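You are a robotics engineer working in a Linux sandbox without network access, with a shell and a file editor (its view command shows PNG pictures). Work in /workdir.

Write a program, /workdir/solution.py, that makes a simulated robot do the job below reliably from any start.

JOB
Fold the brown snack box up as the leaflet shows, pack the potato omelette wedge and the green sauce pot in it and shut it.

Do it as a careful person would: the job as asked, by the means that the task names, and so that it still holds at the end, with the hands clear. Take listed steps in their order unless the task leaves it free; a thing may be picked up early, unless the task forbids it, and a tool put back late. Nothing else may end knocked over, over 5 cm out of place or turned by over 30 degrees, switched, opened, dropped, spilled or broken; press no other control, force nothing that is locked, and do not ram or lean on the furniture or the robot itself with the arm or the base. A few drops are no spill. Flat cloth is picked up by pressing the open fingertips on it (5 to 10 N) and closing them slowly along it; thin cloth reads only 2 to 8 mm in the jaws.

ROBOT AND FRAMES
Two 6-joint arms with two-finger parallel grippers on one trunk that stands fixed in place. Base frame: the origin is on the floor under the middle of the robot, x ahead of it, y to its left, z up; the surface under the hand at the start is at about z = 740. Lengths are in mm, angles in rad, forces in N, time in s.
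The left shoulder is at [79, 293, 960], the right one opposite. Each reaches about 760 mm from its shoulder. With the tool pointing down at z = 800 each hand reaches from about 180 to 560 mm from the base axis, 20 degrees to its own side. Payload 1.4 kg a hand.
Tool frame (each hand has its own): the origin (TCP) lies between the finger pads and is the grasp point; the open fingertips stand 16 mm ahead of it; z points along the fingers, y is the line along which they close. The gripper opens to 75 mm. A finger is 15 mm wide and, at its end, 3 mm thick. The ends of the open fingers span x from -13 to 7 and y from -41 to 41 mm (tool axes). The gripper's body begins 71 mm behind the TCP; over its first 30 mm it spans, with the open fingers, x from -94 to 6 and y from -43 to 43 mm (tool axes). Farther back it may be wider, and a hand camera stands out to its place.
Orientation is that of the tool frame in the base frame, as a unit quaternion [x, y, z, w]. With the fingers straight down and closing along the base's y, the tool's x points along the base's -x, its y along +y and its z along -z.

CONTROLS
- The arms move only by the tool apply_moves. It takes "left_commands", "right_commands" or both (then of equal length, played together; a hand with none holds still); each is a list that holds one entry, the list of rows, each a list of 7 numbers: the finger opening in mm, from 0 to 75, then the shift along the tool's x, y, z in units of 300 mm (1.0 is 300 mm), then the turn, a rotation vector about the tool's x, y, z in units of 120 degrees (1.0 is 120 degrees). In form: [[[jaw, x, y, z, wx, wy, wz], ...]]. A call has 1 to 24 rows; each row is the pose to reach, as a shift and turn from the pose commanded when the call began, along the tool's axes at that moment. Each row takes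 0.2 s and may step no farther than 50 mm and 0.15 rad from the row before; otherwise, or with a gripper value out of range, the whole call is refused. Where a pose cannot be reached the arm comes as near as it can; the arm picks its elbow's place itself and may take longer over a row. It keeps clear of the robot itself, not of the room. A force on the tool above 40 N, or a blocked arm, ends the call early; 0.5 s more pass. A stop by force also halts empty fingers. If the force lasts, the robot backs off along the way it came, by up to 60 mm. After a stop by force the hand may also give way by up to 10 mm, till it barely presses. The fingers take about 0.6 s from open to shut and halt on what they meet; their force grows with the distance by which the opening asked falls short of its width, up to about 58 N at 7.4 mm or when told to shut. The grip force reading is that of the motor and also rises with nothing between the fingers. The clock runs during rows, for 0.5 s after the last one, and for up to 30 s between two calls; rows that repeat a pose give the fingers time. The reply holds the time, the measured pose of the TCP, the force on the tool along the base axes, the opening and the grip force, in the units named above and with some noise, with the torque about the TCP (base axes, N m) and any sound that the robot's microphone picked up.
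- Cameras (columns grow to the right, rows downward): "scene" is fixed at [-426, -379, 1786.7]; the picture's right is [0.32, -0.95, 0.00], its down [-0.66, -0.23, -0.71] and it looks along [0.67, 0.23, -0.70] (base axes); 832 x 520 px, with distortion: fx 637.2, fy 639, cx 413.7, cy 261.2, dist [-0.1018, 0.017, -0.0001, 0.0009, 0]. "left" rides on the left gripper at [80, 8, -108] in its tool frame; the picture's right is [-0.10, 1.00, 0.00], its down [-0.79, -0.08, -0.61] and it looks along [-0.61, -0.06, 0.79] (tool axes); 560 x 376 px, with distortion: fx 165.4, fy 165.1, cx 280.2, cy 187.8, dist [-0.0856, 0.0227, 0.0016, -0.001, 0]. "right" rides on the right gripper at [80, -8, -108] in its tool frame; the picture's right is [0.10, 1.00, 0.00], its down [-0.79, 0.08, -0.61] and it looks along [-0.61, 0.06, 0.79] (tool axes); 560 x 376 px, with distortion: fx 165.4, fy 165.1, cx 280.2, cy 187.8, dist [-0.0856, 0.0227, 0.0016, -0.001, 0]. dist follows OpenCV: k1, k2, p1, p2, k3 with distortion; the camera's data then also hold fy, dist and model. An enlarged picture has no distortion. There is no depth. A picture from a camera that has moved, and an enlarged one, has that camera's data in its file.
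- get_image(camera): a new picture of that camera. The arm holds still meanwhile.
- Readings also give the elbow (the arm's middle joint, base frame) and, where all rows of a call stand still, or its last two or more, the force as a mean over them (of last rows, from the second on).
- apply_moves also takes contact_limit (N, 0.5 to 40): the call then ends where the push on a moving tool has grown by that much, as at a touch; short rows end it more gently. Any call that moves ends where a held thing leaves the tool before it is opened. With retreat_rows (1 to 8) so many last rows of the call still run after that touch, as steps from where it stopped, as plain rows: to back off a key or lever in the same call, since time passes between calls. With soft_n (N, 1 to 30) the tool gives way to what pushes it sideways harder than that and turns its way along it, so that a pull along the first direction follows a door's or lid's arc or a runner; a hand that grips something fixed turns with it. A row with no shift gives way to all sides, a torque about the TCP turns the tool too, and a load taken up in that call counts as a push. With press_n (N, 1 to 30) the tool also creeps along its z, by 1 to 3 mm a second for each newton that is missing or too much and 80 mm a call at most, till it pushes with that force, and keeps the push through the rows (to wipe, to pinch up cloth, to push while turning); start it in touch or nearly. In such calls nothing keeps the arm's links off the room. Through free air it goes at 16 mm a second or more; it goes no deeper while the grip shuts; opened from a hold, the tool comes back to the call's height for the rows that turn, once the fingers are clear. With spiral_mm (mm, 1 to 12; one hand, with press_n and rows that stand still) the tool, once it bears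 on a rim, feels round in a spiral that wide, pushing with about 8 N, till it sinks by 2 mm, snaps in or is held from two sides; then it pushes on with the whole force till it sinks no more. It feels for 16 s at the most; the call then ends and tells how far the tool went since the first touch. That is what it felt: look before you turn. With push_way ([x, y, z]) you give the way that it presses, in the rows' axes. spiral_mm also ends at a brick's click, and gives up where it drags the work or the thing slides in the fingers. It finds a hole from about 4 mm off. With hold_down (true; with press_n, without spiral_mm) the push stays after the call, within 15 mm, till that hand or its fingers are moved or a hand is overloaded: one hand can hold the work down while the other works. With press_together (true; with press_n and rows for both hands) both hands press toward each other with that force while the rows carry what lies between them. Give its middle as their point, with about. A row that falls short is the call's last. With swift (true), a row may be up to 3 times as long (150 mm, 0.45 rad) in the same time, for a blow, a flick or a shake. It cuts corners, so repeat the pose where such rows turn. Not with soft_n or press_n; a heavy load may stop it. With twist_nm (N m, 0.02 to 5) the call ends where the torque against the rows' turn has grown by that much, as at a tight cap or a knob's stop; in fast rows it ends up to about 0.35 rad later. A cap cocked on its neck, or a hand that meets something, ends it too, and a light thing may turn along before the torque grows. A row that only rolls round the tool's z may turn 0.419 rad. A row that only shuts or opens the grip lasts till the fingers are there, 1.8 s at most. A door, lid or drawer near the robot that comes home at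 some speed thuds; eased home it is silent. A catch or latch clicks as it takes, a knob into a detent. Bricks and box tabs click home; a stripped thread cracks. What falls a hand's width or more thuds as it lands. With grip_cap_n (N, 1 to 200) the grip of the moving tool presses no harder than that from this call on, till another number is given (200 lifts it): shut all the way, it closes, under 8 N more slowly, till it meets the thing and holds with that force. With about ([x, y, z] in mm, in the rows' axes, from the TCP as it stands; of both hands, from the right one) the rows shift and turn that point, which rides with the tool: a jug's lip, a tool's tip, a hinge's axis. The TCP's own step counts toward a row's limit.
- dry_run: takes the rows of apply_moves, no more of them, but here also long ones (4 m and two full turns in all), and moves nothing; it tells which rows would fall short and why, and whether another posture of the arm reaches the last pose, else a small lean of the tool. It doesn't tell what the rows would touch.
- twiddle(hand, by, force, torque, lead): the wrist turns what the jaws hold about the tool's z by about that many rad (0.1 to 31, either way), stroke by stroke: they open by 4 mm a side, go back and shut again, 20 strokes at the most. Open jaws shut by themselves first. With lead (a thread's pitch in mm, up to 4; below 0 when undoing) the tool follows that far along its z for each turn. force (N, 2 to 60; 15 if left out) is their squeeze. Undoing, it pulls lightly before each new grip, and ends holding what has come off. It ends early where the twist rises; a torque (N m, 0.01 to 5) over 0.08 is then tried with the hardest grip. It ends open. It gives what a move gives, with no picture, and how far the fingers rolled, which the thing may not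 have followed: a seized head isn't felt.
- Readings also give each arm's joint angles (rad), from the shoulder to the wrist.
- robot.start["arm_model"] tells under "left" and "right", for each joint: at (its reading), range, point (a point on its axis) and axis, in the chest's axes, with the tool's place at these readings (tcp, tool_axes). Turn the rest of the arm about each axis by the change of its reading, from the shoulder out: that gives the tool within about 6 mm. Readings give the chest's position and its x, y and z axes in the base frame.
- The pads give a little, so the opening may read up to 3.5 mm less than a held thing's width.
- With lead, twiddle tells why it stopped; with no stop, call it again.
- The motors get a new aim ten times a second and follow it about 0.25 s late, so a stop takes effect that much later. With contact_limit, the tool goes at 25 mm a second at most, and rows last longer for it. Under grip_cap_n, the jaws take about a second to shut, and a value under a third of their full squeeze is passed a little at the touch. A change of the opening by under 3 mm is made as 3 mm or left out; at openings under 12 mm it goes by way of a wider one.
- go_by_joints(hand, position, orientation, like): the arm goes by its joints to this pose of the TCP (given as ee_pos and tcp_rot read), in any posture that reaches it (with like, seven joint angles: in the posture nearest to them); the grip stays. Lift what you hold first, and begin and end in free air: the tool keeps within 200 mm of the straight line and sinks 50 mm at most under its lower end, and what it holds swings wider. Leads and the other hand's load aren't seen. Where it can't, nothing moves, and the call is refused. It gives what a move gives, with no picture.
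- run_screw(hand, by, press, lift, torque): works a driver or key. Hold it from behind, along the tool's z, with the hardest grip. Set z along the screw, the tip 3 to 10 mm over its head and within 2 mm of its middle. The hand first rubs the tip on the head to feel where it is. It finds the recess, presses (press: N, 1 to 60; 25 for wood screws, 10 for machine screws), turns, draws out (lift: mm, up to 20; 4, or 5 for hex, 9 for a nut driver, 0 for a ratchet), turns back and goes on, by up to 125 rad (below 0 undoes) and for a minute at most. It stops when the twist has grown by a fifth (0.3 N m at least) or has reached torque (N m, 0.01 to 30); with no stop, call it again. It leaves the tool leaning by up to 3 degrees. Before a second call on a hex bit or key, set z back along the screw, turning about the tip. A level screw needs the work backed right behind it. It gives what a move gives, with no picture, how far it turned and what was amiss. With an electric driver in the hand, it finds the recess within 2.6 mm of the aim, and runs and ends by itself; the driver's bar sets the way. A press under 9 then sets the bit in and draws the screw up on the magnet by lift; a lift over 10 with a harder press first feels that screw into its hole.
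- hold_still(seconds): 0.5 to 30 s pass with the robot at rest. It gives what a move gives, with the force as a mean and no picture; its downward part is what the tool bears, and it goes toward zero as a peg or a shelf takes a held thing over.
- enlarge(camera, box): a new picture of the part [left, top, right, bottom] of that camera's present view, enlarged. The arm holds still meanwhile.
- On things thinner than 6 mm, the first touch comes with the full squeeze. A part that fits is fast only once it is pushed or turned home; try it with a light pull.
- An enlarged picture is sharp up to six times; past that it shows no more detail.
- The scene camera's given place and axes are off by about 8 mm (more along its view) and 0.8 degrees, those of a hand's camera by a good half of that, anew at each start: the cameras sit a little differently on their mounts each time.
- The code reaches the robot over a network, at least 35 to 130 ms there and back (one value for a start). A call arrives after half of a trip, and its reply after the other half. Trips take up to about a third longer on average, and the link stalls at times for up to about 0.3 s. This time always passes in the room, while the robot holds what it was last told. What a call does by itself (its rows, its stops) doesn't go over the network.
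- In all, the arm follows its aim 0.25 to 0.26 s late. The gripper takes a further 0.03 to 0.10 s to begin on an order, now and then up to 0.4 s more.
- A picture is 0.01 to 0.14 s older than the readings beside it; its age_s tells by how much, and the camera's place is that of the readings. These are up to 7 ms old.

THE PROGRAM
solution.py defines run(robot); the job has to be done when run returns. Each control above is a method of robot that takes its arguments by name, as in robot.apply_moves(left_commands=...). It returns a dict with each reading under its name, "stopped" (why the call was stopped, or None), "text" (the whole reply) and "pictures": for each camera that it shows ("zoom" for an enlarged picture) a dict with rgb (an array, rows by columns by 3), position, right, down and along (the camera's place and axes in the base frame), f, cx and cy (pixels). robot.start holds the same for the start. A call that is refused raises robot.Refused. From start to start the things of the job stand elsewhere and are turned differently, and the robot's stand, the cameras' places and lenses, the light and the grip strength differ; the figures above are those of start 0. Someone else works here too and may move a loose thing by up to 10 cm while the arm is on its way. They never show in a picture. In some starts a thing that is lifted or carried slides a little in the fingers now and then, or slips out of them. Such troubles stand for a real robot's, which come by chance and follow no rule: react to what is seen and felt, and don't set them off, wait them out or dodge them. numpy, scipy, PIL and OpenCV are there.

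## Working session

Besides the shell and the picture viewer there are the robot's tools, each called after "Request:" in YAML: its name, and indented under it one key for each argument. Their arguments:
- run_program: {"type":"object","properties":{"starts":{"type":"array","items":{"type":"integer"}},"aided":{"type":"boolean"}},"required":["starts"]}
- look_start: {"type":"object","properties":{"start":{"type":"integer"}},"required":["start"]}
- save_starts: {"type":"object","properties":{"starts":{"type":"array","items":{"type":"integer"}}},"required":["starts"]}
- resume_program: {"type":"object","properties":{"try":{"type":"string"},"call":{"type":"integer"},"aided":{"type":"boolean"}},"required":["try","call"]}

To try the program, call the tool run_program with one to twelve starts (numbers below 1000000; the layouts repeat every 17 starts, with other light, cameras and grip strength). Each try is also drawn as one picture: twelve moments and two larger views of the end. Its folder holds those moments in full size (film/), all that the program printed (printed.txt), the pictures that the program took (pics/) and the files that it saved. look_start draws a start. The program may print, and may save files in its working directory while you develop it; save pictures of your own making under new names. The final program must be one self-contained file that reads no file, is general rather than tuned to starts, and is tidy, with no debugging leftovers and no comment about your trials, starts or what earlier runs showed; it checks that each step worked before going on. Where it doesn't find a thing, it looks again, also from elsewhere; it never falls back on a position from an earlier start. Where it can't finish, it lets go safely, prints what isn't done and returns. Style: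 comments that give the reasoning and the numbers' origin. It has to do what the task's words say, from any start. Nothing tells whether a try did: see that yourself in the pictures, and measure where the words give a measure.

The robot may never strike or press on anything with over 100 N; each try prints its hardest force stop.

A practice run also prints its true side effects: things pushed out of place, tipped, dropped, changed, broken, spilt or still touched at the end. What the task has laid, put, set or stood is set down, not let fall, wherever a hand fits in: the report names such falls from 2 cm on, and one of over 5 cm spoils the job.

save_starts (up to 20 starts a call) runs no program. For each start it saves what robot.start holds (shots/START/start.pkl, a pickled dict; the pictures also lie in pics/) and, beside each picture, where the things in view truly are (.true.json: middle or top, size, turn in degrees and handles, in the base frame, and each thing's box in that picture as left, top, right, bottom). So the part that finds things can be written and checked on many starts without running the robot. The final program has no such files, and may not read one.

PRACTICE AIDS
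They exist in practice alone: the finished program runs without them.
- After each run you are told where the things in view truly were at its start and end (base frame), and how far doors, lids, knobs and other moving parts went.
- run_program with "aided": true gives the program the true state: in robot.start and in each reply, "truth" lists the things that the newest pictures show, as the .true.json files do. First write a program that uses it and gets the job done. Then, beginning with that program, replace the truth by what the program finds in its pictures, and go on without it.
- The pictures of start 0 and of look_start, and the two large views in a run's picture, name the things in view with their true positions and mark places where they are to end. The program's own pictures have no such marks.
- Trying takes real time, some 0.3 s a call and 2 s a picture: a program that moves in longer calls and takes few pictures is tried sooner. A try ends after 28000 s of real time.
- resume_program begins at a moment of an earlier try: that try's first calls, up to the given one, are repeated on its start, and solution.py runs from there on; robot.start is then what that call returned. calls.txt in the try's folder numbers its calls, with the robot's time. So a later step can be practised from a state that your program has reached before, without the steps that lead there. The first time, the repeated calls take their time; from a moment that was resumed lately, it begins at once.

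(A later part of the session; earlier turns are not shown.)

```bash
cd /workdir/src; cat a_geo.py b_arm.py
```

```text
"""Fold the flat snack box, pack the omelette wedge and the sauce pot, and shut the lid.

The box is a chain of rigid panels. One filter fits that model to the hand cameras' pictures and so
follows the box's place, every crease's angle and the arms' own errors. Each step is chosen from the
angles last seen, so a step that did not work is done again. Lengths are in mm, forces in N, crease
angles in degrees. Poses are 4 x 4 matrices; a hand's pose is that of the middle of its fingertips.
"""
import collections
import contextlib
import copy
import itertools
import math
import re

import cv2
import numpy as np

HANDS = ('left', 'right')
TABLE = 740.0
UP = np.array([0, 0, 1.0])
rad = math.radians


class Setback(Exception):
    """A step cannot go on as planned; the hands withdraw and the job is looked at afresh."""


# ------------------------------------------------------------------ geometry

def sind(angle):
    return math.sin(rad(angle))


def cosd(angle):
    return math.cos(rad(angle))


def norm(v):
    return np.linalg.norm(v, axis=-1)


def unit(v):
    v = np.asarray(v, float)
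    return v / (norm(v)[..., None] + 1e-12)


def rot(vector):
    return cv2.Rodrigues(np.array(vector, float))[0]


def turn(x=0, y=0, z=0):
    """The rotation whose vector is given in degrees."""
    return rot(np.radians([x, y, z]))


def rot_vector(R):
    w = np.array([R[2, 1] - R[1, 2], R[0, 2] - R[2, 0], R[1, 0] - R[0, 1]]) / 2
    sine, cosine = norm(w), (np.trace(R) - 1) / 2
    if sine < 1e-4 and cosine < 0:
        return cv2.Rodrigues(R)[0][:, 0]
    return w * (math.atan2(sine, cosine) / sine if sine > 1e-9 else 1)


def nearest_rotation(columns):
    U, _, V = np.linalg.svd(np.array(columns, float).T)
    return U @ V


def axes(z, x):
    z = unit(z)
    x = unit(x - z * np.dot(x, z))
    return np.c_[x, np.cross(z, x), z]


def pose(place, R=np.eye(3)):
    """One pose, or an array of them where places or rotations are stacked."""
    place = np.asarray(place, float)
    T = np.zeros(np.broadcast_shapes(place.shape[:-1], R.shape[:-2]) + (4, 4))
    T[..., :3, :3], T[..., :3, 3], T[..., 3, 3] = R, place, 1
    return T


def on_table(x, y, yaw=0):
    return pose([x, y, TABLE], turn(z=yaw))


def flat(T):
    """The reverse of on_table."""
    return np.array([T[0, 3], T[1, 3], math.degrees(math.atan2(T[1, 0], T[0, 0]))])


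def inv(T):
    return pose(-T[:3, :3].T @ T[:3, 3], T[:3, :3].T)


def apply(T, points):
    return np.asarray(points, float) @ np.swapaxes(T[..., :3, :3], -1, -2) + (
        T[:3, 3] if T.ndim == 2 else T[..., None, :3, 3])


def shift(T, by):
    T = T.copy()
    T[..., :3, 3] += by
    return T


def about(point, vector):
    R = rot(vector)
    return pose(point - R @ np.asarray(point, float), R)


def between(A, B, part):
    R = A[:3, :3] @ rot(rot_vector(A[:3, :3].T @ B[:3, :3]) * part)
    return pose(A[:3, 3] + (B[:3, 3] - A[:3, 3]) * part, R)


def distance(A, B):
    """The shift (mm) and the turn (rad) between two poses."""
    return norm(A[:3, 3] - B[:3, 3]), norm(rot_vector(A[:3, :3].T @ B[:3, :3]))


# ------------------------------------------------------------------ the box and the things
# Box frame: origin under the middle of the floor, y toward the front wall, z up.
# The outlines are the die-cut's, measured on the flat blank.

CARD = 1.6


def mirrored(*half):
    return list(half) + [(-x, y) for x, y in half[::-1]]


def sided(sign, *corners):
    return [(sign * x, y) for x, y in corners][::sign]


# name: (parent, a point on the crease, direction away from the crease, outline anticlockwise)
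WALL = (81, -59.6), (142.6, -59.6), (142.6, 59.6), (81, 59.6)
EAR = (82.5, 59.6), (141.2, 59.6), (141.2, 99.5), (131.5, 118.8), (82.5, 118.8)
PANELS = {
    'floor': (None, None, None, mirrored((81, -62), (81, 62))),
    'wall+': ('floor', (81, 0), (1, 0), sided(1, *WALL)),
    'wall-': ('floor', (-81, 0), (-1, 0), sided(-1, *WALL)),
    'ear+': ('wall+', (0, 59.6), (0, 1), sided(1, *EAR)),
    'ear-': ('wall-', (0, 59.6), (0, 1), sided(-1, *EAR)),
    'front': ('floor', (0, 62), (0, 1), mirrored((82, 62), (82, 124))),
    'top': ('front', (0, 124), (0, 1), mirrored((78.7, 124), (78.7, 129))),
    'inner': ('top', (0, 129), (0, 1), mirrored((78.5, 129), (75.5, 188.2))),
    'back': ('floor', (0, -62), (0, -1), mirrored((80.6, -124), (80.6, -62))),
    'lid': ('back', (0, -124), (0, -1), mirrored((77.2, -241), (77.2, -124))),
    'flap': ('lid', (0, -241), (0, -1), mirrored((61.4, -294.6), (73.1, -241))),
}
NAMES = list(PANELS)
CREASES = NAMES[1:]
OUTLINES = {name: np.array(panel[3], float) for name, panel in PANELS.items()}

# Footprints in each thing's own frame. The pot is 54 across its lid; the wedge is a sector of
# radius 75 and 38 degrees whose origin is its centre of weight, 47 from the point.
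HEIGHT = {'pot': 25, 'wedge': 24}
FOOTPRINT = {
    'pot': np.array([(27 * cosd(a), 27 * sind(a), 0) for a in range(0, 360, 20)]),
    'wedge': np.array([(-47, 0, 0)] + [(75 * cosd(a) - 47, 75 * sind(a), 0) for a in (-19, -9, 0, 9, 19)]),
}


def panel_frames(angles):
    """For each panel, the pose that takes it from the flat blank to its folded place."""
    frames = {'floor': np.eye(4)}
    for name in CREASES:
        parent, point, (dx, dy), _ = PANELS[name]
        frames[name] = frames[parent] @ about([*point, CARD / 2], np.array([dy, -dx, 0]) * rad(angles.get(name, 0)))
    return frames


def slope(angles):
    """How far the lid has come from lying on the table; it is shut at 180 degrees."""
    return angles['back'] + angles['lid']


def panel_corners(angles):
    frames = panel_frames(angles)
    return [apply(frames[name], np.c_[xy, np.full(len(xy), CARD / 2)]) for name, xy in OUTLINES.items()]


def panel_distance(name, frame, points):
    local = apply(inv(frame), points)
    beside = np.maximum(np.maximum(OUTLINES[name].min(0) - local[..., :2], local[..., :2] - OUTLINES[name].max(0)), 0)
    return np.sqrt((beside ** 2).sum(-1) + (local[..., 2] - CARD / 2) ** 2) - CARD / 2


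def crease_frame(name):
    """A frame on the middle of a crease of the flat blank, x across the panel; and the panel's width."""
    _, point, across, _ = PANELS[name]
    middle = OUTLINES[name].mean(0)
    origin = middle + np.dot(point - middle, across) * np.array(across)
    return pose([*origin, 0], axes(UP, [*across, 0])), ((OUTLINES[name] - origin) @ across).max()


# ------------------------------------------------------------------ the arms

JOINTS = [0, 1, 3, 4, 5, 6]  # the third of the seven readings is a joint that this arm lacks
TIP = pose([0, 0, 16])  # the fingertips from the TCP
CAMERA = pose([80, 0, -124])  # the hand camera from the fingertips
# The joints' servos: stiffness (N m per rad) and the lead that overcomes their friction (rad).
STIFFNESS = np.array([80, 80, 80, 10, 10, 10])
FRICTION = np.array([5, 11, 11, 7, 4, 5]) / 1000
# What the motor readings miss, as the hand cameras show it: bending (rad per N m), and play that
# is taken up against the last motion and by the arm's weight (rad).
BENDING = np.array([0, .52, .42, 6, 1.1, 0]) / 1000
PLAY = np.array([2.6, .74, .15, .43, 1, 1]) / 1000
SAG = np.array([0, 2.2, 0, 2.8, 3.8, 0]) / 1000
LINK_KG = np.array([1.47, .98, .47, .35, .6])
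# The spread of the errors that are new at each start: joint zeros, the camera's mount (shift, turn)
# and the arm's foot (shift, tilt).
ERROR_SPREAD = np.array([.01, .01, .01, .03, .03, .05] + [4] * 3 + [.005] * 3 + [8, 4, 2.5, .004, .004, 1e-4])


class Arm:
    """Kinematics of one arm, its estimated errors, and what it was last told."""

    def __init__(self, name, start):
        model, chest = start['arm_model'][name], np.array([0, 0, 960])
        self.name, self.side = name, 1 if name == 'left' else -1
        self.q0 = np.array(model['at'])[JOINTS]
        self.points = np.array(model['point'])[JOINTS] + chest
        self.axes = unit(np.array(model['axis'])[JOINTS])
        self.low, self.high = np.array(model['range'])[JOINTS].T
        self.tips0 = pose(model['tcp'] + chest, nearest_rotation(model['tool_axes'])) @ TIP
        self.errors = np.zeros(len(ERROR_SPREAD))
        self.view = self.card = None  # its camera's last picture, and the card's colour in that camera
        self.way = np.zeros(6)  # which way each joint last turned, -1 to 1
        self.read(start)
        self.jaw = self.opening
        self.restart()

    def read(self, reply):
        x, y, z, w = unit(reply[self.name + '_tcp_rot'])
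        vector = unit([x, y, z]) * 2 * math.atan2(norm([x, y, z]), w)
        self.reading = pose(reply[self.name + '_ee_pos'], rot(vector)) @ TIP
        self.q = np.array(reply[self.name + '_joint angles'])[JOINTS]
        self.opening = reply[self.name + '_opening']

    def restart(self):
        """Go on from where the arm is."""
        self.command, self.q_aim, self.aim = self.reading, self.q.copy(), self.tips()
        self.push, self.anchored = np.zeros(3), False

    def nominal(self, q):
        """The fingertips' pose and the joints' points and axes, as the robot reckons them."""
        R, t, points, axes_now = np.eye(3), np.zeros(3), np.empty((6, 3)), np.empty((6, 3))
        for i in range(6):
            points[i], axes_now[i] = R @ self.points[i] + t, R @ self.axes[i]
            R = R @ rot(self.axes[i] * (q[i] - self.q0[i]))
            t = points[i] - R @ self.points[i]
        return pose(t, R) @ self.tips0, points, axes_now

    def slack(self, q, way):
        """How far the links have turned beyond the motors."""
        T, P, A = self.nominal(q)
        centres = np.array([*(P[1:4] + P[2:5]) / 2, P[5], apply(T, [-35, 0, -106])])
        load = np.zeros(6)
        for i in range(1, 6):
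            lever = LINK_KG[i - 1:] @ (centres[i - 1:] - P[i])
            load[i] = .00981 * (lever[0] * A[i, 1] - lever[1] * A[i, 0])
        return BENDING * load + SAG * np.tanh(load / .15) - PLAY * way

    def foot(self, errors):
        # The stand gives under the arm: on average 2 mm down and 0.015 rad of tilt.
        return pose(errors[12:15] - 2 * UP) @ about(self.points[0], errors[15:] + [0, -.015, 0])

    def real(self, q, errors=None, slack=None):
        """As nominal, but where things truly are."""
        errors = self.errors if errors is None else errors
        T, P, A = self.nominal(q + errors[:6] + (self.slack(q, self.way) if slack is None else slack))
        T[:3, 3] -= 1.65 * (unit(P[2] - P[1]) + unit(P[3] - P[2]))  # both long links are that much short
        foot = self.foot(errors)
        return foot @ T, apply(foot, P), A @ foot[:3, :3].T

    def tips(self):
        """Where the fingertips are now."""
        return self.real(self.q)[0] @ inv(self.nominal(self.q)[0]) @ self.reading

    def joints_near(self, T, q):
        """Damped Newton steps from q to the joints for the true pose T; and the miss (1 rad as 200 mm)."""
        for _ in range(20):
            now, P, A = self.real(q)
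            miss = np.r_[T[:3, 3] - now[:3, 3], 200 * rot_vector(T[:3, :3] @ now[:3, :3].T)]
            if norm(miss) < .05:
                break
            J = np.c_[np.cross(A, now[:3, 3] - P), 200 * A].T
            step = np.linalg.solve(J.T @ J + 25 * np.eye(6), J.T @ miss)
            q = np.clip(q + step * min(1, .5 / (abs(step).max() + 1e-9)), self.low, self.high)
        return q, norm(miss)

    def command_for(self, q, push):
        """The pose to ask for so that the soft joints come to q and the fingertips push as given."""
        T, P, A = self.nominal(q)
        torque = np.cross(A, T[:3, 3] - P) @ push / 1000
        return self.nominal(q + self.way * FRICTION + torque / STIFFNESS)[0]

    def posture(self, T):
        """In closed form, for any array of poses: the joints, the reach to spare (mm), and points on the links.

        The lengths are those of the robot's arm model: upper arm, forearm and the wrist's offsets.
        """
        foot, shoulder, upper, fore = self.foot(self.errors), np.array([*self.points[0][:2], 960]), 262.3, 250.6
        T = inv(foot) @ T
        x, z = T[..., :3, 0], T[..., :3, 2]
        wrist = T[..., :3, 3] - 44 * x - 182.3 * z
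        out = unit((wrist - shoulder) * [1, 1, 0])
        pitch = np.arctan2((z * out).sum(-1), z[..., 2]) % (2 * np.pi)
        swing = np.arcsin(np.clip((z * np.cross(UP, out)).sum(-1), -1, 1))
        link = np.cos(pitch)[..., None] * out - np.sin(pitch)[..., None] * UP
        roll = np.arctan2((x * np.cross(z, link)).sum(-1), (x * link).sum(-1))
        far = ((wrist - shoulder) * out).sum(-1) - 20 - 74 * np.sin(pitch)
        high = wrist[..., 2] - shoulder[2] - 74 * np.cos(pitch)
        span = np.hypot(far, high)
        bend = np.arccos(np.clip((span ** 2 - upper ** 2 - fore ** 2) / (2 * upper * fore), -1, 1))
        lift = np.arctan2(far, high) - np.arctan2(fore * np.sin(bend), upper + fore * np.cos(bend))
        q = np.stack([-self.side * np.arctan2(out[..., 1], out[..., 0]), lift, bend + .24, pitch - lift - bend - .24,
                      np.pi / 2 + self.side * swing, -self.side * roll], -1) - self.errors[:6]
        spare = np.minimum(upper + fore - 6 - span, (np.minimum(q - self.low, self.high - q).min(-1) - .05) * 200)
        root = shoulder + 20 * out
        elbow = root + upper * (out * np.sin(lift)[..., None] + UP * np.cos(lift)[..., None])
        end = root + out * far[..., None] + UP * high[..., None]
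        links = [wrist - 40 * link, wrist - 70 * link, end, (end + wrist) / 2 - 25 * link]
        links += [elbow + (end - elbow) * t for t in (0, .2, .4, .6, .8)]
        return q, spare, apply(foot, np.stack(links, -2))


class Rig:
    """Moves the arms along true poses."""

    def __init__(self, robot):
        self.robot, self.heard = robot, ''
        self.load = None  # while a thing is in the air: the arm, the thing, and the pose in which it was taken
        self.arms = [Arm(name, robot.start) for name in HANDS]

    def other(self, arm):
        return self.arms[arm is self.arms[0]]

    def take(self, reply):
        self.heard += ' '.join(line for line in reply['text'].split('\n') if 'heard' in line)
        for arm in self.arms:
            arm.read(reply)

    def wait(self, seconds):
        self.take(self.robot.hold_still(seconds=seconds))

    def anchor(self, arm):
        """Rows count from the commanded pose, which is not reported; go_by_joints sets it to a known one."""
        T = arm.command @ inv(TIP)
        vector = rot_vector(T[:3, :3])
        quaternion = [*(unit(vector) * math.sin(norm(vector) / 2)).tolist(), math.cos(norm(vector) / 2)]
        try:
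            self.take(self.robot.go_by_joints(hand=arm.name, position=T[:3, 3].tolist(), orientation=quaternion,
                                              like=np.insert(arm.q, 2, 0).tolist()))
        except self.robot.Refused:
            return
        arm.anchored = True

    def go(self, arm, path, **options):
        self.go_together({arm: path}, **options)

    def go_together(self, paths, step=20, twist=.1, hold=1, **options):
        """Follow paths of equal length. A waypoint is a pose, or (pose, jaw) or (pose, jaw, push).

        A row takes 0.2 s, so step (mm) and twist (rad) set the speed; hold repeats the last row.
        """
        rows, before = {arm: [] for arm in paths}, {arm: (arm.aim, arm.q_aim, arm.push) for arm in paths}
        for waypoints in zip(*paths.values()):
            waypoints = [w if isinstance(w, tuple) else (w,) for w in waypoints]
            longest = np.max([distance(arm.aim, w[0]) for arm, w in zip(paths, waypoints)], 0)
            count = max(1, math.ceil((longest / [step, twist]).max() - .01))
            for arm, w in zip(paths, waypoints):
                jaw = w[1] if len(w) > 1 else arm.jaw
                push = w[2] if len(w) > 2 else np.zeros(3)
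                for part in np.arange(1, count + 1) / count:
                    q, miss = arm.joints_near(between(arm.aim, w[0], part), arm.q_aim)
                    if miss > 25:
                        for own, state in before.items():
                            own.aim, own.q_aim, own.push = state
                        raise Setback(f'the {arm.name} hand cannot reach its way')
                    arm.way, arm.q_aim = np.clip(arm.way + (q - arm.q_aim) / .002, -1, 1), q
                    command = arm.command_for(q, arm.push + (push - arm.push) * part)
                    rows[arm].append((command, arm.jaw + (jaw - arm.jaw) * part))
                arm.aim, arm.jaw, arm.push = w[0], jaw, push
        self.play(rows, hold, options)

    def play(self, rows, hold, options):
        """Cut the rows to the robot's limits (50 mm and 0.15 rad a row, 24 rows a call) and send them."""
        short, last = {arm: [] for arm in rows}, {arm: arm.command for arm in rows}
        for row in zip(*rows.values()):
            longest = np.max([distance(last[arm] @ inv(TIP), T @ inv(TIP)) for arm, (T, _) in zip(rows, row)], 0)
            count = max(1, math.ceil((longest / [46, .14]).max()))
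            for arm, (T, jaw) in zip(rows, row):
                short[arm] += [(between(last[arm], T, (i + 1) / count), jaw) for i in range(count)]
                last[arm] = T
        for own in short.values():
            own += own[-1:] * hold
        size = math.ceil(len(own) / math.ceil(len(own) / 24))
        for first in range(0, len(own), size):
            stop = self.send({arm: own[first:first + size] for arm, own in short.items()}, options)
            if 'left the tool' in stop and not self.load:
                # That was only card sliding between the fingers. Both arms' commands were reset, so both go on.
                done = first + int(re.search(r'row (\d+)', stop)[1]) - 1
                rest = {arm: short.get(arm, [(arm.command, arm.jaw)] * len(own))[done:] for arm in self.arms}
                for arm in self.arms:
                    arm.command, arm.anchored = arm.reading, False
                return self.play(rest, 0, options)
            if stop:
                self.load = None if 'left the tool' in stop else self.load
                # A stop sets both arms' commands to where they are; a pose out of reach only that of the arm concerned.
                for arm in rows if stop.startswith(('out of reach', 'refused')) else self.arms:
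                    arm.restart()
                raise Setback(f'a move fell short ({stop})')

    def send(self, rows, options):
        """One call; gives the reason if it was cut short."""
        commands = {}
        for arm, own in rows.items():
            moves = [(TIP @ inv(arm.command) @ T @ inv(TIP), jaw) for T, jaw in own]
            commands[arm.name + '_commands'] = [[
                np.r_[np.clip(jaw, 0, 75), D[:3, 3] / 300, rot_vector(D[:3, :3]) / rad(120)].tolist()
                for D, jaw in moves]]
        try:
            reply = self.robot.apply_moves(**commands, **options)
        except self.robot.Refused as why:
            return f'refused: {why}'
        self.take(reply)
        for arm, own in rows.items():
            arm.command = own[-1][0]
        return (reply['stopped'] or '').split(';')[0] or 'out of reach' * ('out of reach' in reply['text'])
```

```bash
cd /workdir/src; cat c_room.py
```

```text
# ------------------------------------------------------------------ keeping clear

def fine_hand():
    """The gripper as spheres: x, y, z, radius, and the share of the opening that moves each along y."""
    spheres = []
    # A finger tapers: for each depth behind its tip, its thickness, its far side in x and a count.
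    for z, thick, side, count in ((-2, 2.4, -6, 3), (-8, 3.2, -11, 3), (-15, 4.2, -18, 3), (-23, 5.6, -25, 4),
                                  (-32, 7.5, -33, 4), (-43, 11.5, -43, 4), (-56, 17, -58, 4), (-74, 23, -92, 5)):
        spheres += [(x, s * thick / 2, z, thick / 2, s / 2) for s in (1, -1)
                    for x in np.linspace(side + thick / 2, 6 - thick / 2, count)]
    spheres += [(x, y, -97, 14, 0) for x in (-82, -44, -6) for y in (-32, 0, 32)]  # rail
    spheres += [(-44, 0, z, 31, 0) for z in (-125, -155, -190)]  # motor
    spheres += [(x, 0, -138, 7, 0) for x in (5, 25, 45, 65)] + [(90, 0, -136, 26, 0)]  # camera on its stalk
    return np.array(spheres)


FINE = fine_hand()
FINGERS = FINE[:, 4] != 0
COARSE = np.array([(x, s * y, z, r, s / 2) for s in (1, -1)
                   for x, y, z, r in ((0, 1, -4, 7), (-6, 2, -20, 13), (-15, 4, -38, 21), (-26, 8, -58, 30))]
                  + [(x, y, -88, 25, 0) for x in (-72, -16) for y in (-22, 22)]
                  + [(-44, 0, z, 33, 0) for z in (-125, -155, -190)] + [(45, 0, -138, 15, 0), (90, 0, -136, 26, 0)])
ARM_RADII = np.r_[COARSE[:, 3], 36, 36, 48, 38, 55, 52, 44, 38, 40]  # the hand, then the points of Arm.posture


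def hand_points(model, T, jaw):
    jaw = np.broadcast_to(jaw, T.shape[:-2])
    return apply(T, model[:, :3] + np.multiply.outer(jaw, model[:, 4])[..., None] * [0, 1, 0])


def arm_points(arm, T, jaw):
    return np.concatenate([hand_points(COARSE, T, jaw), arm.posture(T)[2]], -2)


def between_arms(X, Y):
    """The room between two arms, given as arm_points; the robot's own check needs 18 mm, as it misreads their places."""
    X, Y, radii = X.astype('f4'), Y.astype('f4'), ARM_RADII.astype('f4')
    squares = (X * X).sum(-1)[..., :, None] + (Y * Y).sum(-1)[..., None, :] - 2 * X @ np.swapaxes(Y, -1, -2)
    return (np.sqrt(np.maximum(squares, 0)) - radii[:, None] - radii).min((-1, -2)) - 18


def solid_distance(excess):
    """Distance from a solid, given how far points lie beyond each of its square faces."""
    return norm(np.maximum(excess, 0)) + np.minimum(excess.max(-1), 0)


def beam_distance(points):
    """The beam that carries the arms reaches out to x = 166, between z = 793 and 859."""
    return solid_distance(abs(points - [0, 0, 826]) - [166, 465, 33])


def footprint_distance(name, place, points):
    corners = apply(place, FOOTPRINT[name])[:, :2]
    outward = unit((np.roll(corners, -1, 0) - corners)[:, ::-1] * [1, -1])
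    return (points[..., :2] @ outward.T - (corners * outward).sum(1)).max(-1)


def box_room(T, jaw, angles, touch=()):
    """The room between hand poses in the box frame and the table or the panels that stand up.

    The fingers may meet the panels named in touch, and their ends may meet whatever lies flat.
    """
    X, radii = hand_points(FINE, T, jaw), FINE[:, 3]
    room = (X[..., 2] - radii)[..., FINE[:, 2] < -20].min(-1) + 2
    for name, frame in panel_frames(angles).items():
        if frame[2, 2] < .97 or abs(frame[2, 3]) > 30:
            use = ~FINGERS if name in touch else slice(None)
            # A raised lid is a long lever: two degrees of doubt make 6 mm at its flap.
            margin = 7 if name == 'flap' and name not in touch and slope(angles) > 45 else 1
            room = np.minimum(room, (panel_distance(name, frame, X[..., use, :]) - radii[use]).min(-1) - margin)
    return room


def merit(room):
    """Room is welcome up to 15 mm, and a lack of it weighs heavily."""
    return np.minimum(room, 15) + .02 * np.minimum(room, 60) + 4 * np.minimum(room, 0)


def apart_merit(gap):
    return .5 * np.minimum(gap, 25) + 4 * np.minimum(gap, 0)


Plan = collections.namedtuple('Plan', 'merit room arm paths tag')


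class Strokes:
    """Alternative paths for one hand in the box frame, given step by step with the creases' angles at each."""

    def __init__(self, steps, jaw, states, touch=(), cost=0, tags=None):
        T = np.stack(steps, 1)
        jaw, cost = np.broadcast_to(jaw, T.shape[1]), np.broadcast_to(cost, len(T))
        keep, room = np.arange(len(T)), np.full(len(T), 99.0)
        for step, angles in enumerate(states):
            room = np.minimum(room, box_room(T[keep, step], jaw[step], angles, touch))
            good = room >= min(-6, room.max())
            keep, room = keep[good], room[good]
        # Some strokes are tight by their nature; the roomiest of them then counts as having enough.
        room = np.maximum(room, room * 10 / np.clip(room.max(), 1, 10))
        self.T, self.jaw, self.room, self.cost = T[keep], jaw, room, cost[keep]
        self.tags = [None if tags is None else tags[i] for i in keep]


class Planner(Rig):
    """Knows where things stand, and finds ways and strokes that keep clear of them."""

    def __init__(self, robot):
        super().__init__(robot)
        self.box = None
        self.angles = dict.fromkeys(CREASES, 0.0)
        self.things = {}  # name: pose of its underside
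        self.leaflet = None  # pose of the middle of its lower edge, y toward its back
        self.edge = None  # the table's near edge: inward normal and offset
        self.variety = 0  # grows while a step keeps failing, so that other strokes get their turn

    def leaflet_distance(self, points):
        """The leaflet is an A3 sheet that leans at 63 degrees on a prop 193 deep."""
        if self.leaflet is None:
            return np.full(points.shape[:-1], 999.0)
        x, y, z = np.moveaxis(apply(inv(self.leaflet), points), -1, 0)
        profile = np.maximum(np.maximum(.452 * z - .892 * y, .976 * (y - 193) + .217 * z), z - 265)
        return solid_distance(np.stack([profile, abs(x) - 210], -1))

    def inside_edge(self, points):
        return points[..., :2] @ self.edge[0] - self.edge[1]

    def room(self, arm, T, jaw, ignore=()):
        """For each pose, the room left by the robot itself, the leaflet and the loose things."""
        X = arm_points(arm, T, jaw)
        room = (np.minimum(beam_distance(X), self.leaflet_distance(X) - 4) - ARM_RADII).min(-1) - 6
        # The robot refuses to bring fingers, gripper and wrist nearer to its trunk than this.
        P = apply(T, [[0, 0, -16], [-44, 0, -90], [-44, 0, -182]])
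        room = np.minimum(room, (P[..., 0] - [206, 246, 240] + np.maximum(P[..., 2] - 950, 0)).min(-1))
        for name, place in self.things.items():
            near = (norm(T[..., :3, 3] - place[:3, 3]) < 220) & (T[..., 2, 3] < TABLE + 80)
            if name not in ignore and near.any():
                P = hand_points(FINE, T[near], np.broadcast_to(jaw, near.shape)[near])
                beyond = np.stack([footprint_distance(name, place, P), P[..., 2] - place[2, 3] - HEIGHT[name]], -1)
                room[near] = np.minimum(room[near], (solid_distance(beyond) - FINE[:, 3]).min(-1) - 3)
        return room

    def rate(self, arm, strokes, box, ignore=(), count=250):
        """The best choices among strokes for the box at that pose: their indices, room and merit."""
        T = box @ strokes.T
        q, spare, _ = arm.posture(T)
        flips = abs(np.diff(q, axis=1)).max((1, 2), initial=0) > 2.5
        room = np.where(flips, -99, np.minimum(strokes.room, spare.min(1)))
        cost = strokes.cost + np.random.default_rng(self.variety).uniform(0, 4 * self.variety, len(T))
        order = np.argsort(cost - merit(room))[:3 * count]
        T, room = T[order], room[order]
        room = np.minimum(room, self.room(arm, T, strokes.jaw, ignore).min(1))
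        # Fingertips that come down to the table's height need the table under them.
        tips = hand_points(COARSE[[0, 4]], T, strokes.jaw)
        room = np.minimum(room, np.where(tips[..., 2] < TABLE + 16, self.inside_edge(tips) - 8, 99).min((1, 2)))
        score = merit(room) - cost[order]
        best = np.argsort(-score)[:count]
        return order[best], room[best], score[best]

    def plan(self, arm, box, lead, *others, ignore=(), effort=4):
        """Choose from lead for this arm and from each (strokes, steps of lead meanwhile) for the other arm."""
        index, room, score = self.rate(arm, lead, box, ignore, 10 * effort)
        X, chosen, mate = arm_points(arm, box @ lead.T[index], lead.jaw), [], self.other(arm)
        for strokes, meanwhile in others:
            if room.max() < -25:
                return Plan(-999, room.max(), arm, None, None)
            own, own_room, own_score = self.rate(mate, strokes, box, ignore, 120 * effort // strokes.T.shape[1])
            Y = arm_points(mate, box @ strokes.T[own, 1:], strokes.jaw[1:])
            gap = np.array([between_arms(x[meanwhile, None, None], Y).min((0, 2)) for x in X])
            total = own_score + apart_merit(gap)
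            pick = total.argmax(1)
            score = score + total.max(1)
            room = np.minimum(room, np.minimum(own_room[pick], gap[np.arange(len(pick)), pick]))
            chosen.append(strokes.T[own[pick]])
        best = score.argmax()
        return Plan(score[best], room[best], arm, [lead.T[index[best]]] + [T[best] for T in chosen], lead.tags[index[best]])

    def choose(self, arm, strokes):
        """The best of the strokes for one arm while the other stays where it is."""
        index, room, score = self.rate(arm, strokes, self.box)
        gap = self.from_other(arm, self.box @ strokes.T[index], strokes.jaw).min(1)
        best = np.argmax(score + apart_merit(gap))
        if min(room[best], gap[best]) < -8:
            raise Setback(f'the {arm.name} hand has no room')
        return strokes.T[index[best]]

    def from_other(self, arm, T, jaw):
        mate = self.other(arm)
        return between_arms(arm_points(arm, T, jaw), arm_points(mate, mate.aim, mate.jaw))

    def free_room(self, arm, T, jaw):
        """For each pose, the room left by everything, with nothing to be touched."""
        room = np.minimum(self.room(arm, T, jaw), self.from_other(arm, T, jaw))
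        if self.box is not None:
            room = np.minimum(room, box_room(inv(self.box) @ T, jaw, self.angles))
        return room

    def raised(self, arm, inward=0, lift=-.1, elbow=1.55, wrist=1.45):
        """A pose given by its joints that has the fingertips above the leaflet's top (z = 1005)."""
        return arm.real(np.array([inward, lift, elbow, wrist, np.pi / 2, 0]), slack=0)[0]

    def go_home(self, arm):
        if distance(arm.aim, self.raised(arm))[0] > 15:
            self.travel(arm, self.raised(arm))

    def way(self, arm, goal, jaw):
        """A way by the joints to the goal, straight if that is clear, else over and around; and its room."""
        def over(T, z, back=0):
            return shift(T, [*(arm.points[0] - T[:3, 3])[:2] * back, max(z - T[2, 3], 0)])

        home, best = self.raised(arm), None
        detours = [[]] + [[over(arm.aim, *v), over(goal, *v)] for v in ((860,), (930,), (900, .18), (980, .18), (1030,))]
        detours += [[home]] + [[over(arm.aim, *v), home, over(goal, *v)] for v in ((900,), (950, .18), (1030,))]
        for detour in detours:
            corners = np.clip(arm.posture(np.array([arm.aim, *detour, goal]))[0], arm.low + .03, arm.high - .03)
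            corners[:, 2] = np.maximum(corners[:, 2], .5)  # keeps the elbow off its straight, singular pose
            path = []
            for q0, q1 in zip(corners, corners[1:]):
                count = math.ceil(abs((q1 - q0) * [1.6, 1.6, 1.2, 1, 1, 1]).max() / .12 + 1e-6)
                path += [arm.real(q0 + (q1 - q0) * (i + 1) / count, slack=0)[0] for i in range(count)]
            path = np.array(path[:-1] + [goal])
            dip = min(arm.aim[2, 3], goal[2, 3]) - path[:, 2, 3].min()
            room = min(self.free_room(arm, path, max(jaw, arm.jaw)).min(), 25 - dip)
            if best is None or room > best[1] + 3:
                best = path, room
            if room > 12:
                break
        return best

    def travel(self, arm, goal, jaw=None, pace=1):
        jaw = arm.jaw if jaw is None else jaw
        path, room = self.way(arm, goal, jaw)
        if room < min(-6, self.free_room(arm, arm.aim[None], arm.jaw)[0]):
            raise Setback(f'the {arm.name} hand has no clear way')
        if not arm.anchored:
            self.anchor(arm)
        self.go(arm, [(T, jaw) for T in path], step=60 * pace, twist=.2 * pace)

    def withdraw(self, arm, length=80):
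        """Leave the box by the straight way that keeps clearest of it."""
        ways = unit([UP, -arm.aim[:3, 2], UP - arm.aim[:3, 2]]
                    + [[cosd(a), sind(a), rise] for a in range(0, 360, 30) for rise in (.3, 1, 2.5)])
        T = pose(arm.aim[:3, 3] + length * ways[:, None] * np.linspace(.15, 1, 6)[:, None], arm.aim[:3, :3])
        room = np.minimum(self.free_room(arm, T, arm.jaw), arm.posture(T)[1])
        self.go(arm, [T[np.argmax(merit(room).sum(1) + 6 * ways[:, 2]), -1]], hold=0)
```

```bash
cd /workdir/src; cat f_hands.py
```

```text
# ------------------------------------------------------------------ looking, placing and carrying

# Where both arms reach the box most freely: x, y and yaw; and how far from there counts as one unit.
EASY_PLACE, EASY_RANGE = np.array([394, -63, -20]), np.array([45, 60, 22])
OVERLOOKS = (), (.45, 0, 1.3, 1.2), (.75, .1, 1.3, 1.48)  # postures, as for raised, that show the whole table
# For each thing: its width between the pads, and a squeeze that carries it without a dent.
GRIP = {'pot': (52, 8), 'wedge': (45, 4)}


class Hands(Eyes):
    """What all the steps share: looks, presses, and making room."""

    def __init__(self, robot):
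        super().__init__(robot)
        self.overview = []  # the last pictures of the whole table
        self.latched = False
        self.packed = set()
        self.unsure = {}  # the creases that a step has begun on, with the range in which each may now be

    def in_base(self, path):
        waypoints = [w if isinstance(w, tuple) else (w,) for w in path]
        return [(self.box @ w[0], *w[1:2], *(self.box[:3, :3] @ push for push in w[2:])) for w in waypoints]

    def move(self, arm, path, **options):
        """As go, for a path in the box frame."""
        self.go(arm, self.in_base(path), **options)

    def tips_in_box(self, arm):
        return apply(inv(self.box), arm.tips()[:3, 3])

    def survey(self):
        """Three pictures of the table from each hand, taken from above the leaflet's top."""
        self.overview = []
        for arm in self.arms:
            self.go_home(arm)
        for arm in self.arms:
            for joints in OVERLOOKS:
                self.travel(arm, self.raised(arm, *joints), 75)
                self.overview.append(self.snap(arm))
            self.go_home(arm)

    def seek(self, name):
        """Find a thing in the overview; failing that, in new pictures from nearer and from farther out."""
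        if self.find_thing(name, self.overview, (520, 100), 340) > FOUND:
            return
        self.survey()
        views = list(self.overview)
        for arm in self.arms:
            for joints in ((-.4, .3, 1.1, 1.1), (.1, .5, .8, 1.3), (.5, .5, .8, 1.3)):
                self.travel(arm, self.raised(arm, *joints), 75)
                views.append(self.snap(arm))
            self.go_home(arm)
        for some in [views] + [[view] for view in views]:
            if self.find_thing(name, some, (520, 100), 420) > FOUND:
                return
        raise Setback(f'the {name} is not to be seen')

    def calibrate(self, arm, count=9):
        """Picture the flat blank from postures that differ as much as can be: this shows the arm's errors."""
        chance, weights = np.random.default_rng(0), [2, 1, 1, 1.5, 1.5, 1]
        T = pose(apply(self.box, chance.uniform([-150, -170, 85], [150, 170, 170], (2000, 3))), ANY[chance.integers(len(ANY), size=2000)])
        eye, (q, spare, _) = (T @ CAMERA)[:, :3, 3], arm.posture(T)
        target = eye + T[:, :3, 2] * ((TABLE - eye[:, 2]) / T[:, 2, 2])[:, None]
        good = (spare > 20) & (self.free_room(arm, T, 0) > 35) & (norm(target - self.box[:3, 3]) < 130)
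        T, q, chosen = T[good], q[good] * weights, []
        while len(chosen) < min(count, len(q)):
            chosen.append(np.argmax(norm(q[:, None] - np.r_[q[chosen], [q.mean(0)]]).min(1)))
        while chosen:
            nearest = chosen.pop(np.argmin(abs(q[chosen] - arm.q * weights).max(1)))
            self.travel(arm, T[nearest], 0)
            self.follow([self.snap(arm)], 0)
        self.go_home(arm)

    def viewpoints(self, arm, target, count):
        """Reachable poses all round a point in the box frame that have it in the free part of the picture."""
        chance = np.random.default_rng(0)
        R = ANY[chance.integers(len(ANY), size=1500)]
        # The fingers hide the picture's lower middle, so the point may lie up to 50 degrees to either side of them.
        rays = unit(np.c_[chance.uniform([-.55, -1.2], [-.12, 1.2], (len(R), 2)), np.ones(len(R))])
        eyes = target - (R @ rays[..., None])[..., 0] * chance.uniform(190, 330, (len(R), 1))
        T = pose(eyes - R @ CAMERA[:3, 3], R)
        T = T[(T[:, 2, 3] > 40) & (arm.posture(self.box @ T)[1] > 15)]
        room = np.minimum(self.room(arm, self.box @ T, 0), box_room(T, 0, self.angles))
        return self.box @ T[room > 28][:count]

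    def inspect(self, ranges, count=2, arm=None):
        """Measure the creases named in ranges, whose angles may be anywhere from low to high.

        The pictures are taken from where the outline tells most about them. Only the given arm moves, if any is.
        """
        names, views, options = list(ranges), [], []
        target = np.mean([corners.mean(0) for name, corners in zip(NAMES, panel_corners(self.angles)) if name in ranges], 0)
        for seer in [arm] if arm else self.arms:
            T = self.viewpoints(seer, target, 50)
            for T in T[self.from_other(seer, T, 0) > 15] if arm else T:
                options.append((seer, T, self.telling(seer.view.moved(T), names)))
        known = np.eye(len(names)) / 8 ** 2
        while options and len(views) < count:
            seer, T, told = options.pop(np.argmax([
                np.linalg.slogdet(known + told)[1] / len(names) - .12 * abs(seer.posture(T)[0] - seer.q).max() for seer, T, told in options]))
            known = known + told
            if not arm:
                self.go_home(self.other(seer))
            self.travel(seer, T, 0)
            views.append(self.snap(seer))
            options = [option for option in options if norm((option[1] @ CAMERA - T @ CAMERA)[:3, 3]) > 90]
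        self.measure(views, ranges)
        self.unsure = {}

    def measure(self, views, ranges):
        # Back wall and lid make up for each other, so neither can be found alone.
        pair = {name: ranges[name] for name in OPEN if name in ranges}
        before, fits = (self.state(), self.spread), []
        for again in range(2):
            for group in [pair] * bool(pair) + [{name: span} for name, span in ranges.items() if name not in pair]:
                self.scan(views, group)
            self.doubt(ANGLE_PART, [min(8, np.ptp(ranges[name]) / 5) if name in ranges else .5 for name in CREASES])
            fits.append((*self.follow(views), self.state(), self.spread))
            if again or fits[0][0] > .8 * fits[0][1]:
                break
            # A box that has shifted misleads the search, so it is repeated from where the box now seems to be.
            box = self.box
            self.set_state(before[0].copy())
            self.box, self.spread = box, before[1].copy()
        agree, sought, x, self.spread = max(fits, key=lambda fit: 1.6 * fit[0] - .6 * fit[1])
        self.set_state(x)
        self.expect(**{name: np.clip(self.angles[name], low - 2, high + 2) for name, (low, high) in ranges.items()})
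        return agree, sought

    def approach(self, arm, T, jaw):
        """Come to a stroke's first pose and look again, since the box may have been moved meanwhile."""
        before = self.box
        self.travel(arm, self.box @ T, jaw)
        agree, sought = self.follow([self.snap(arm)])
        if np.greater(distance(before, self.box), (14, .08)).any() or agree < .3 * sought - 10:
            raise Setback('the box is not where it was')

    def press(self, arm, path, jaw, force):
        self.approach(arm, path[0], jaw)
        T = path[1]
        # The last millimetres and the first newtons come slowly: a fingertip that lands at 30 mm/s strikes with 40 N.
        pushes = [(T, jaw, -push * UP) for push in (1, 2, 3, 5, .5 * force, force)]
        self.move(arm, [shift(T, z * UP) for z in (20, 10, 7, 5, 3, 1.5, 0)] + pushes)
        # Under this push the arm bends, so that its readings put the fingertips up to 8 mm too low.
        if not -14 < self.tips_in_box(arm)[2] - T[2, 3] < 7:
            raise Setback(f'the {arm.name} fingertips did not come down on the card')

    def let_up(self, arm):
        self.go(arm, [arm.aim, shift(arm.aim, 8 * UP)], hold=0)
        self.withdraw(arm)

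    def grip_wall(self, arm, path):
        self.approach(arm, path[0], 32)
        self.move(arm, [path[2], (path[2], 0)], hold=5, grip_cap_n=25)
        if arm.opening > 12 or self.tips_in_box(arm)[2] > 52:
            raise Setback('the wall is not between the fingers')

    def let_go(self, arm, jaw=30):
        self.go(arm, [arm.aim], hold=0)
        self.go(arm, [(arm.aim, jaw)], hold=3, grip_cap_n=200)
        self.withdraw(arm)

    def best_plan(self, box, demand, **options):
        """A demand lists alternatives, each the arguments of plan; either arm may take the lead."""
        return max((self.plan(arm, box, *choice, **options) for choice in demand for arm in self.arms),
                   key=lambda plan: plan.merit)

    def arrange(self, *demands):
        """Bring the box to where all the demands can be met, clear things away, and plan the first demand."""
        for moves in range(5):
            goal, _ = self.placement(demands, content=moves > 0 or not self.handles())
            stays = goal is self.box
            self.clear_way(goal, demands[0], 12 if stays or self.handles() else 28)  # a sliding blank may turn a little
            if stays:
                break
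            self.drag(goal)
        plan = self.best_plan(self.box, demands[0], ignore=self.packed)
        if plan.room < -8:
            raise Setback('there is no room for the hands')
        if len(plan.paths) == 1:
            self.go_home(self.other(plan.arm))
        return plan

    def clear_way(self, goal, demand, margin):
        """Park the things that the box would meet on its way to the goal, or the hands when it is there."""
        on_the_way = [between(self.box, goal, part) for part in np.linspace(0, 1, 6)]
        for name in sorted(set(self.things) - self.packed):
            footprint = apply(self.things[name], FOOTPRINT[name])
            without, beside = (self.best_plan(goal, demand, ignore=set(self.things) - there, effort=1).room
                               for there in (set(), {name}))
            if self.from_card(footprint, on_the_way).min() < margin or beside < min(without, 6) - 3:
                self.park(name, on_the_way)

    def handles(self):
        """The walls by which the box can be towed."""
        return [name for name in ('wall+', 'wall-') if 75 < self.angles[name] < 110] + ['front'] * self.latched

    def from_card(self, points, boxes):
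        """The least distance of points from any panel, with the box at any of these poses."""
        return np.min([panel_distance(name, box @ frame, points)
                       for box in boxes for name, frame in panel_frames(self.angles).items()], 0)

    def box_fits(self, boxes):
        """The room that the box has at these poses: off the leaflet and the beam, with its weight on the table."""
        points = apply(boxes, folded(panel_frames(self.angles), EDGE_PANEL[::6], np.c_[EDGES[::6, 2:4], 0 * EDGES[::6, 0]]))
        weight = apply(boxes, [(x, y, 0) for x in (-70, 70) for y in (-55, 55)] + [(0, -150, 0)])
        return np.minimum(np.minimum(self.leaflet_distance(points) - 18, beam_distance(points) - 10).min(-1),
                          self.inside_edge(weight).min(-1))

    def judge(self, box, first, *later):
        """The merit and the room of demands with the box at that pose, things aside. For later ones it can still be moved."""
        plans = [self.best_plan(box, first, ignore=self.things, effort=1)]
        if plans[0].room < -25:
            return -999, plans[0].room
        plans += [self.best_plan(box, demand, ignore=self.things, effort=1) for demand in later]
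        worst = 0 if self.handles() else -30
        return plans[0].merit + sum(max(plan.merit, worst) for plan in plans[1:]), min(plan.room for plan in plans)

    def placement(self, demands, content):
        """Where the box should lie, with its merit: where it is if that will do, else as near to the easy place as it may."""
        now = flat(self.box)
        score, room = self.judge(self.box, *demands)
        remote = norm((now - EASY_PLACE) / EASY_RANGE)
        best, enough = (self.box, score - 2 * remote, room), 0
        if room >= 6 and (content or remote < 2.5):
            return best[:2]
        # With no wall to hold it by, the blank can be shifted but not turned.
        yaws = EASY_PLACE[2] + np.arange(-84, 85, 12) if self.handles() else now[2:]
        places = np.array([(*(EASY_PLACE[:2] + (x, y)), yaw) for x in range(-100, 200, 25) for y in range(-210, 240, 30) for yaw in yaws])
        poses = [np.array([on_table(*place) for place in now + (places - now) * part]) for part in (1, .75, .5, .25)]
        # The way there need be no clearer than where the box lies now.
        good = (self.box_fits(poses[0]) > 0) & (np.min([self.box_fits(T) for T in poses[1:]], 0) > min(self.box_fits(self.box), 0) - 3)
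        cost = 2 * norm((places - EASY_PLACE) / EASY_RANGE) + (.5 if self.handles() else 3) * norm((places - now) / EASY_RANGE) + 4
        for k in np.flatnonzero(good)[np.argsort(cost[good])][:260]:
            score, room = self.judge(poses[0][k], *demands)
            if score - cost[k] > best[1]:
                best = poses[0][k], score - cost[k], room
            enough += best[2] >= 6
            if enough > 10:
                break
        return best[:2]

    def drag(self, goal):
        """Move the box toward a pose: by a wall if one stands, else under the open fingertips."""
        kinds = [(wall_handles(name, self.angles), True) for name in self.handles()]
        kinds += [(slides(self.angles), False)] * (not self.latched)
        options = []
        for part, (strokes, firm), arm in itertools.product((1, .5, .25), kinds, self.arms):
            end = between(self.box, goal if firm else pose(goal[:3, 3], self.box[:3, :3]), part)
            T = np.array([between(self.box, end, k) for k in (0, .33, .67, 1)])[:, None, None] @ strokes.T
            q, spare, _ = arm.posture(T)
            room = np.minimum(spare, self.room(arm, T, strokes.jaw, self.packed)).min((0, 2)) - 12 * (not firm)
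            if not firm:
                room = np.minimum(room, self.inside_edge(hand_points(COARSE[[0, 4]], T, 70)).min((0, 2, 3)) - 25)
            room = np.where(abs(np.diff(q, axis=0)).max((0, 2, 3)) > 2, -99, np.minimum(room, strokes.room))
            score = merit(room) - strokes.cost + 20 * part + 25 * firm - 99 * (room < -6)
            options.append((score.max(), arm, strokes.T[score.argmax()], end, firm))
        score, arm, path, end, firm = max(options, key=lambda option: option[0])
        if score < -50:
            raise Setback('no hand can move the box')
        self.go_home(self.other(arm))
        (self.tow if firm else self.slide)(arm, path, end)

    def tow(self, arm, path, end):
        self.grip_wall(arm, path)
        start, grip = self.box, inv(self.box) @ arm.tips()
        self.go(arm, [end @ inv(self.box) @ arm.aim], step=12, twist=.05, hold=3)
        self.box = on_table(*flat(arm.tips() @ inv(grip)))
        self.doubt(BOX_PART, [4, 4, 2])
        self.things.update({name: self.box @ inv(start) @ self.things[name] for name in self.packed})
        self.let_go(arm)
        self.follow([self.snap(arm)])

    def slide(self, arm, path, end):
        self.press(arm, path, 70, 15)
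        way, grip = end[:3, 3] - self.box[:3, 3], inv(self.box) @ arm.tips()
        # The soft arm is led by the table's friction, about a third of the push.
        push = 5 * unit(way) - 15 * UP
        self.go(arm, [(arm.aim, 70, push), (shift(arm.aim, way), 70, push)], step=10, hold=2)
        self.box = on_table(*flat(arm.tips() @ inv(grip)))
        self.doubt(BOX_PART, [15, 15, 6])
        arm.aim = shift(arm.aim, (arm.tips() - arm.aim)[:3, 3] * [1, 1, 0])
        self.go(arm, [(arm.aim, 70, -10 * UP)], hold=0)
        self.let_up(arm)
        near = self.snap(arm)
        self.travel(arm, self.raised(arm, *OVERLOOKS[1]), 75)
        self.follow([near, self.snap(arm)])

    def park(self, name, boxes):
        """Set a thing aside, on this table and well clear of the box at all these poses."""
        grid = table_grid((520, 100), 240, 12)
        floor = cv2.dilate(agreement(self.overview, by_colour(like_floor), grid), np.ones((9, 9), 'u1'))
        spots = grid[floor < .3]
        clear = [self.from_card(spots, boxes + [on_table(*EASY_PLACE)]), 1.5 * self.inside_edge(spots), self.leaflet_distance(spots)]
        clear += [norm(spots - place[:3, 3]) - 10 for other, place in self.things.items() if other != name]
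        cost = .05 * norm(spots - [430, 170, TABLE]) - .25 * np.minimum(np.min(clear, 0), 115)
        cost[np.min(clear, 0) < 55] = np.inf
        best = []
        while len(best) < 16 and cost.min() < np.inf:
            best.append((cost.min(), spots[cost.argmin()]))
            cost[norm(spots - best[-1][1]) < 45] = np.inf
        places = np.array([inv(self.box) @ on_table(*spot[:2], yaw) for _, spot in best for yaw in range(0, 360, 45)])
        if not best or not self.carry(name, places, np.repeat([cost for cost, _ in best], 8)):
            self.rake(name)

    def rake(self, name):
        """Draw a thing that no hand can grasp toward a shoulder."""
        place, options = self.things[name], []
        for arm, length, angle in itertools.product(self.arms, (70, 35), range(-60, 61, 15)):
            way = length * turn(z=angle) @ unit((arm.points[0] - place[:3, 3]) * [1, 1, 0])
            track = place[:3, 3] + np.outer([.5, 1], way)
            clear = [self.from_card(track, [self.box]), self.leaflet_distance(track)]
            clear += [norm(track - T[:3, 3]) - 35 for other, T in self.things.items() if other != name]
            if np.min(clear) > 45:
                strokes = rakes(name, inv(self.box) @ place, way @ self.box[:3, :3], self.angles)
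                (k, *_), (room, *_), (score, *_) = self.rate(arm, strokes, self.box, (name,))
                options.append((score + .2 * length * cosd(angle), room, arm, strokes.T[k], way))
        _, room, arm, path, way = max(options, key=lambda option: option[0], default=(0, -99, None, None, None))
        if room < -5:
            raise Setback(f'no hand can reach the {name}')
        self.go_home(self.other(arm))
        self.travel(arm, self.box @ path[0], 0)
        self.check_thing(name, arm)
        path = shift(self.box @ path, self.things[name][:3, 3] - place[:3, 3])
        # A push of 1 N keeps the fingers down behind it, and leaves no dent.
        push = .7 * unit(way) - UP
        self.go(arm, [shift(path[1], 15 * UP), path[1], (path[1], 0, push), (path[2], 0, push), path[2], path[3]], step=8)
        self.find_thing(name, [self.snap(arm)], place[:3, 3] + way / 2, 120)
        raise Setback(f'the {name} had to be drawn nearer first')

    def check_thing(self, name, arm, close=False):
        """It may have been moved while the arm was on its way. From close by, a finger or glare may hide part of it."""
        place = self.things[name]
        if self.find_thing(name, [self.snap(arm)], place[:3, 3], 120, place[2, 3] - TABLE) < 2 * FOUND and close:
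            self.things[name] = place
        if name not in self.things or np.greater(distance(place, self.things[name]), (14, .25)).any():
            raise Setback(f'the {name} is not where it was')

    def carry(self, name, places, cost):
        """Take a thing to the best of these places in the box frame; False where no hand can."""
        def descents(T, jaw, **options):
            return Strokes([shift(T, z * UP) for z in np.linspace(0, height, 4)], jaw, [self.angles] * 4, **options)

        width, (G, effort) = GRIP[name][0], grasps(name)
        height = 100 if self.angles['wall+'] > 20 else 50
        takes, options = descents(inv(self.box) @ self.things[name] @ G, min(width + 28, 75), cost=effort, tags=G), []
        for arm in self.arms:
            index, room, score = self.rate(arm, takes, self.box, (name,))
            grips = np.array([takes.tags[k] for k in index[room > -3]]).reshape(-1, 4, 4)
            if len(grips):
                puts = descents((places @ grips[:, None]).reshape(-1, 4, 4), width + 10,
                                cost=(cost - score[room > -3, None]).ravel(), tags=list(np.ndindex(len(grips), len(places))))
                (k, *_), (room, *_), (score, *_) = self.rate(arm, puts, self.box, (name,))
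                if room > -3:
                    options.append((score, arm, grips[puts.tags[k][0]], places[puts.tags[k][1]]))
        if not options:
            return False
        _, arm, grip, place = max(options, key=lambda option: option[0])
        self.go_home(self.other(arm))
        self.take_up(arm, name, grip, height)
        self.travel(arm, shift(self.box @ place @ grip, height * UP), pace=.5)
        self.set_down(arm, name, place, grip)
        return True

    def take_up(self, arm, name, grip, height):
        (width, squeeze), place = GRIP[name], self.things[name]
        self.travel(arm, shift(place @ grip, max(height, 70) * UP), min(width + 28, 75))
        for hover in (34, 0):
            self.check_thing(name, arm, close=not hover)
            self.go(arm, [shift(self.things[name] @ grip, hover * UP)], step=12)
        self.go(arm, [(arm.aim, width + 8)])
        self.go(arm, [(arm.aim, 0)], hold=10, grip_cap_n=squeeze)
        if abs(arm.opening - width) > 12:
            raise Setback(f'the {name} is not between the fingers')
        self.load = arm, name, arm.aim
        del self.things[name]
        # A grip that will not hold should show it while the thing is still low.
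        self.go(arm, [shift(arm.aim, 16 * UP)], step=4, hold=4)
        self.go(arm, [shift(self.load[2], height * UP)], step=12)

    def set_down(self, arm, name, place, grip):
        before = self.box
        self.follow([self.snap(arm)])
        if np.greater(distance(before, self.box), (14, .08)).any() or arm.opening < GRIP[name][0] - 15:
            raise Setback(f'the box or the {name} is not where it was')
        self.move(arm, [shift(place @ grip, 20 * UP)], step=15, hold=0)
        self.move(arm, [shift(place @ grip, -UP)], step=5, hold=2)
        self.release_load(arm)
        self.things[name] = self.box @ place
        if name == 'pot':  # it is round, and find_thing gives it no turn either
            self.things[name] = pose(self.things[name][:3, 3])

    def release_load(self, arm):
        arm.jaw = arm.opening + 10
        self.go(arm, [arm.aim], hold=3, grip_cap_n=200)
        self.load = None
        self.go(arm, [shift(arm.aim, 100 * UP)], step=15)
```

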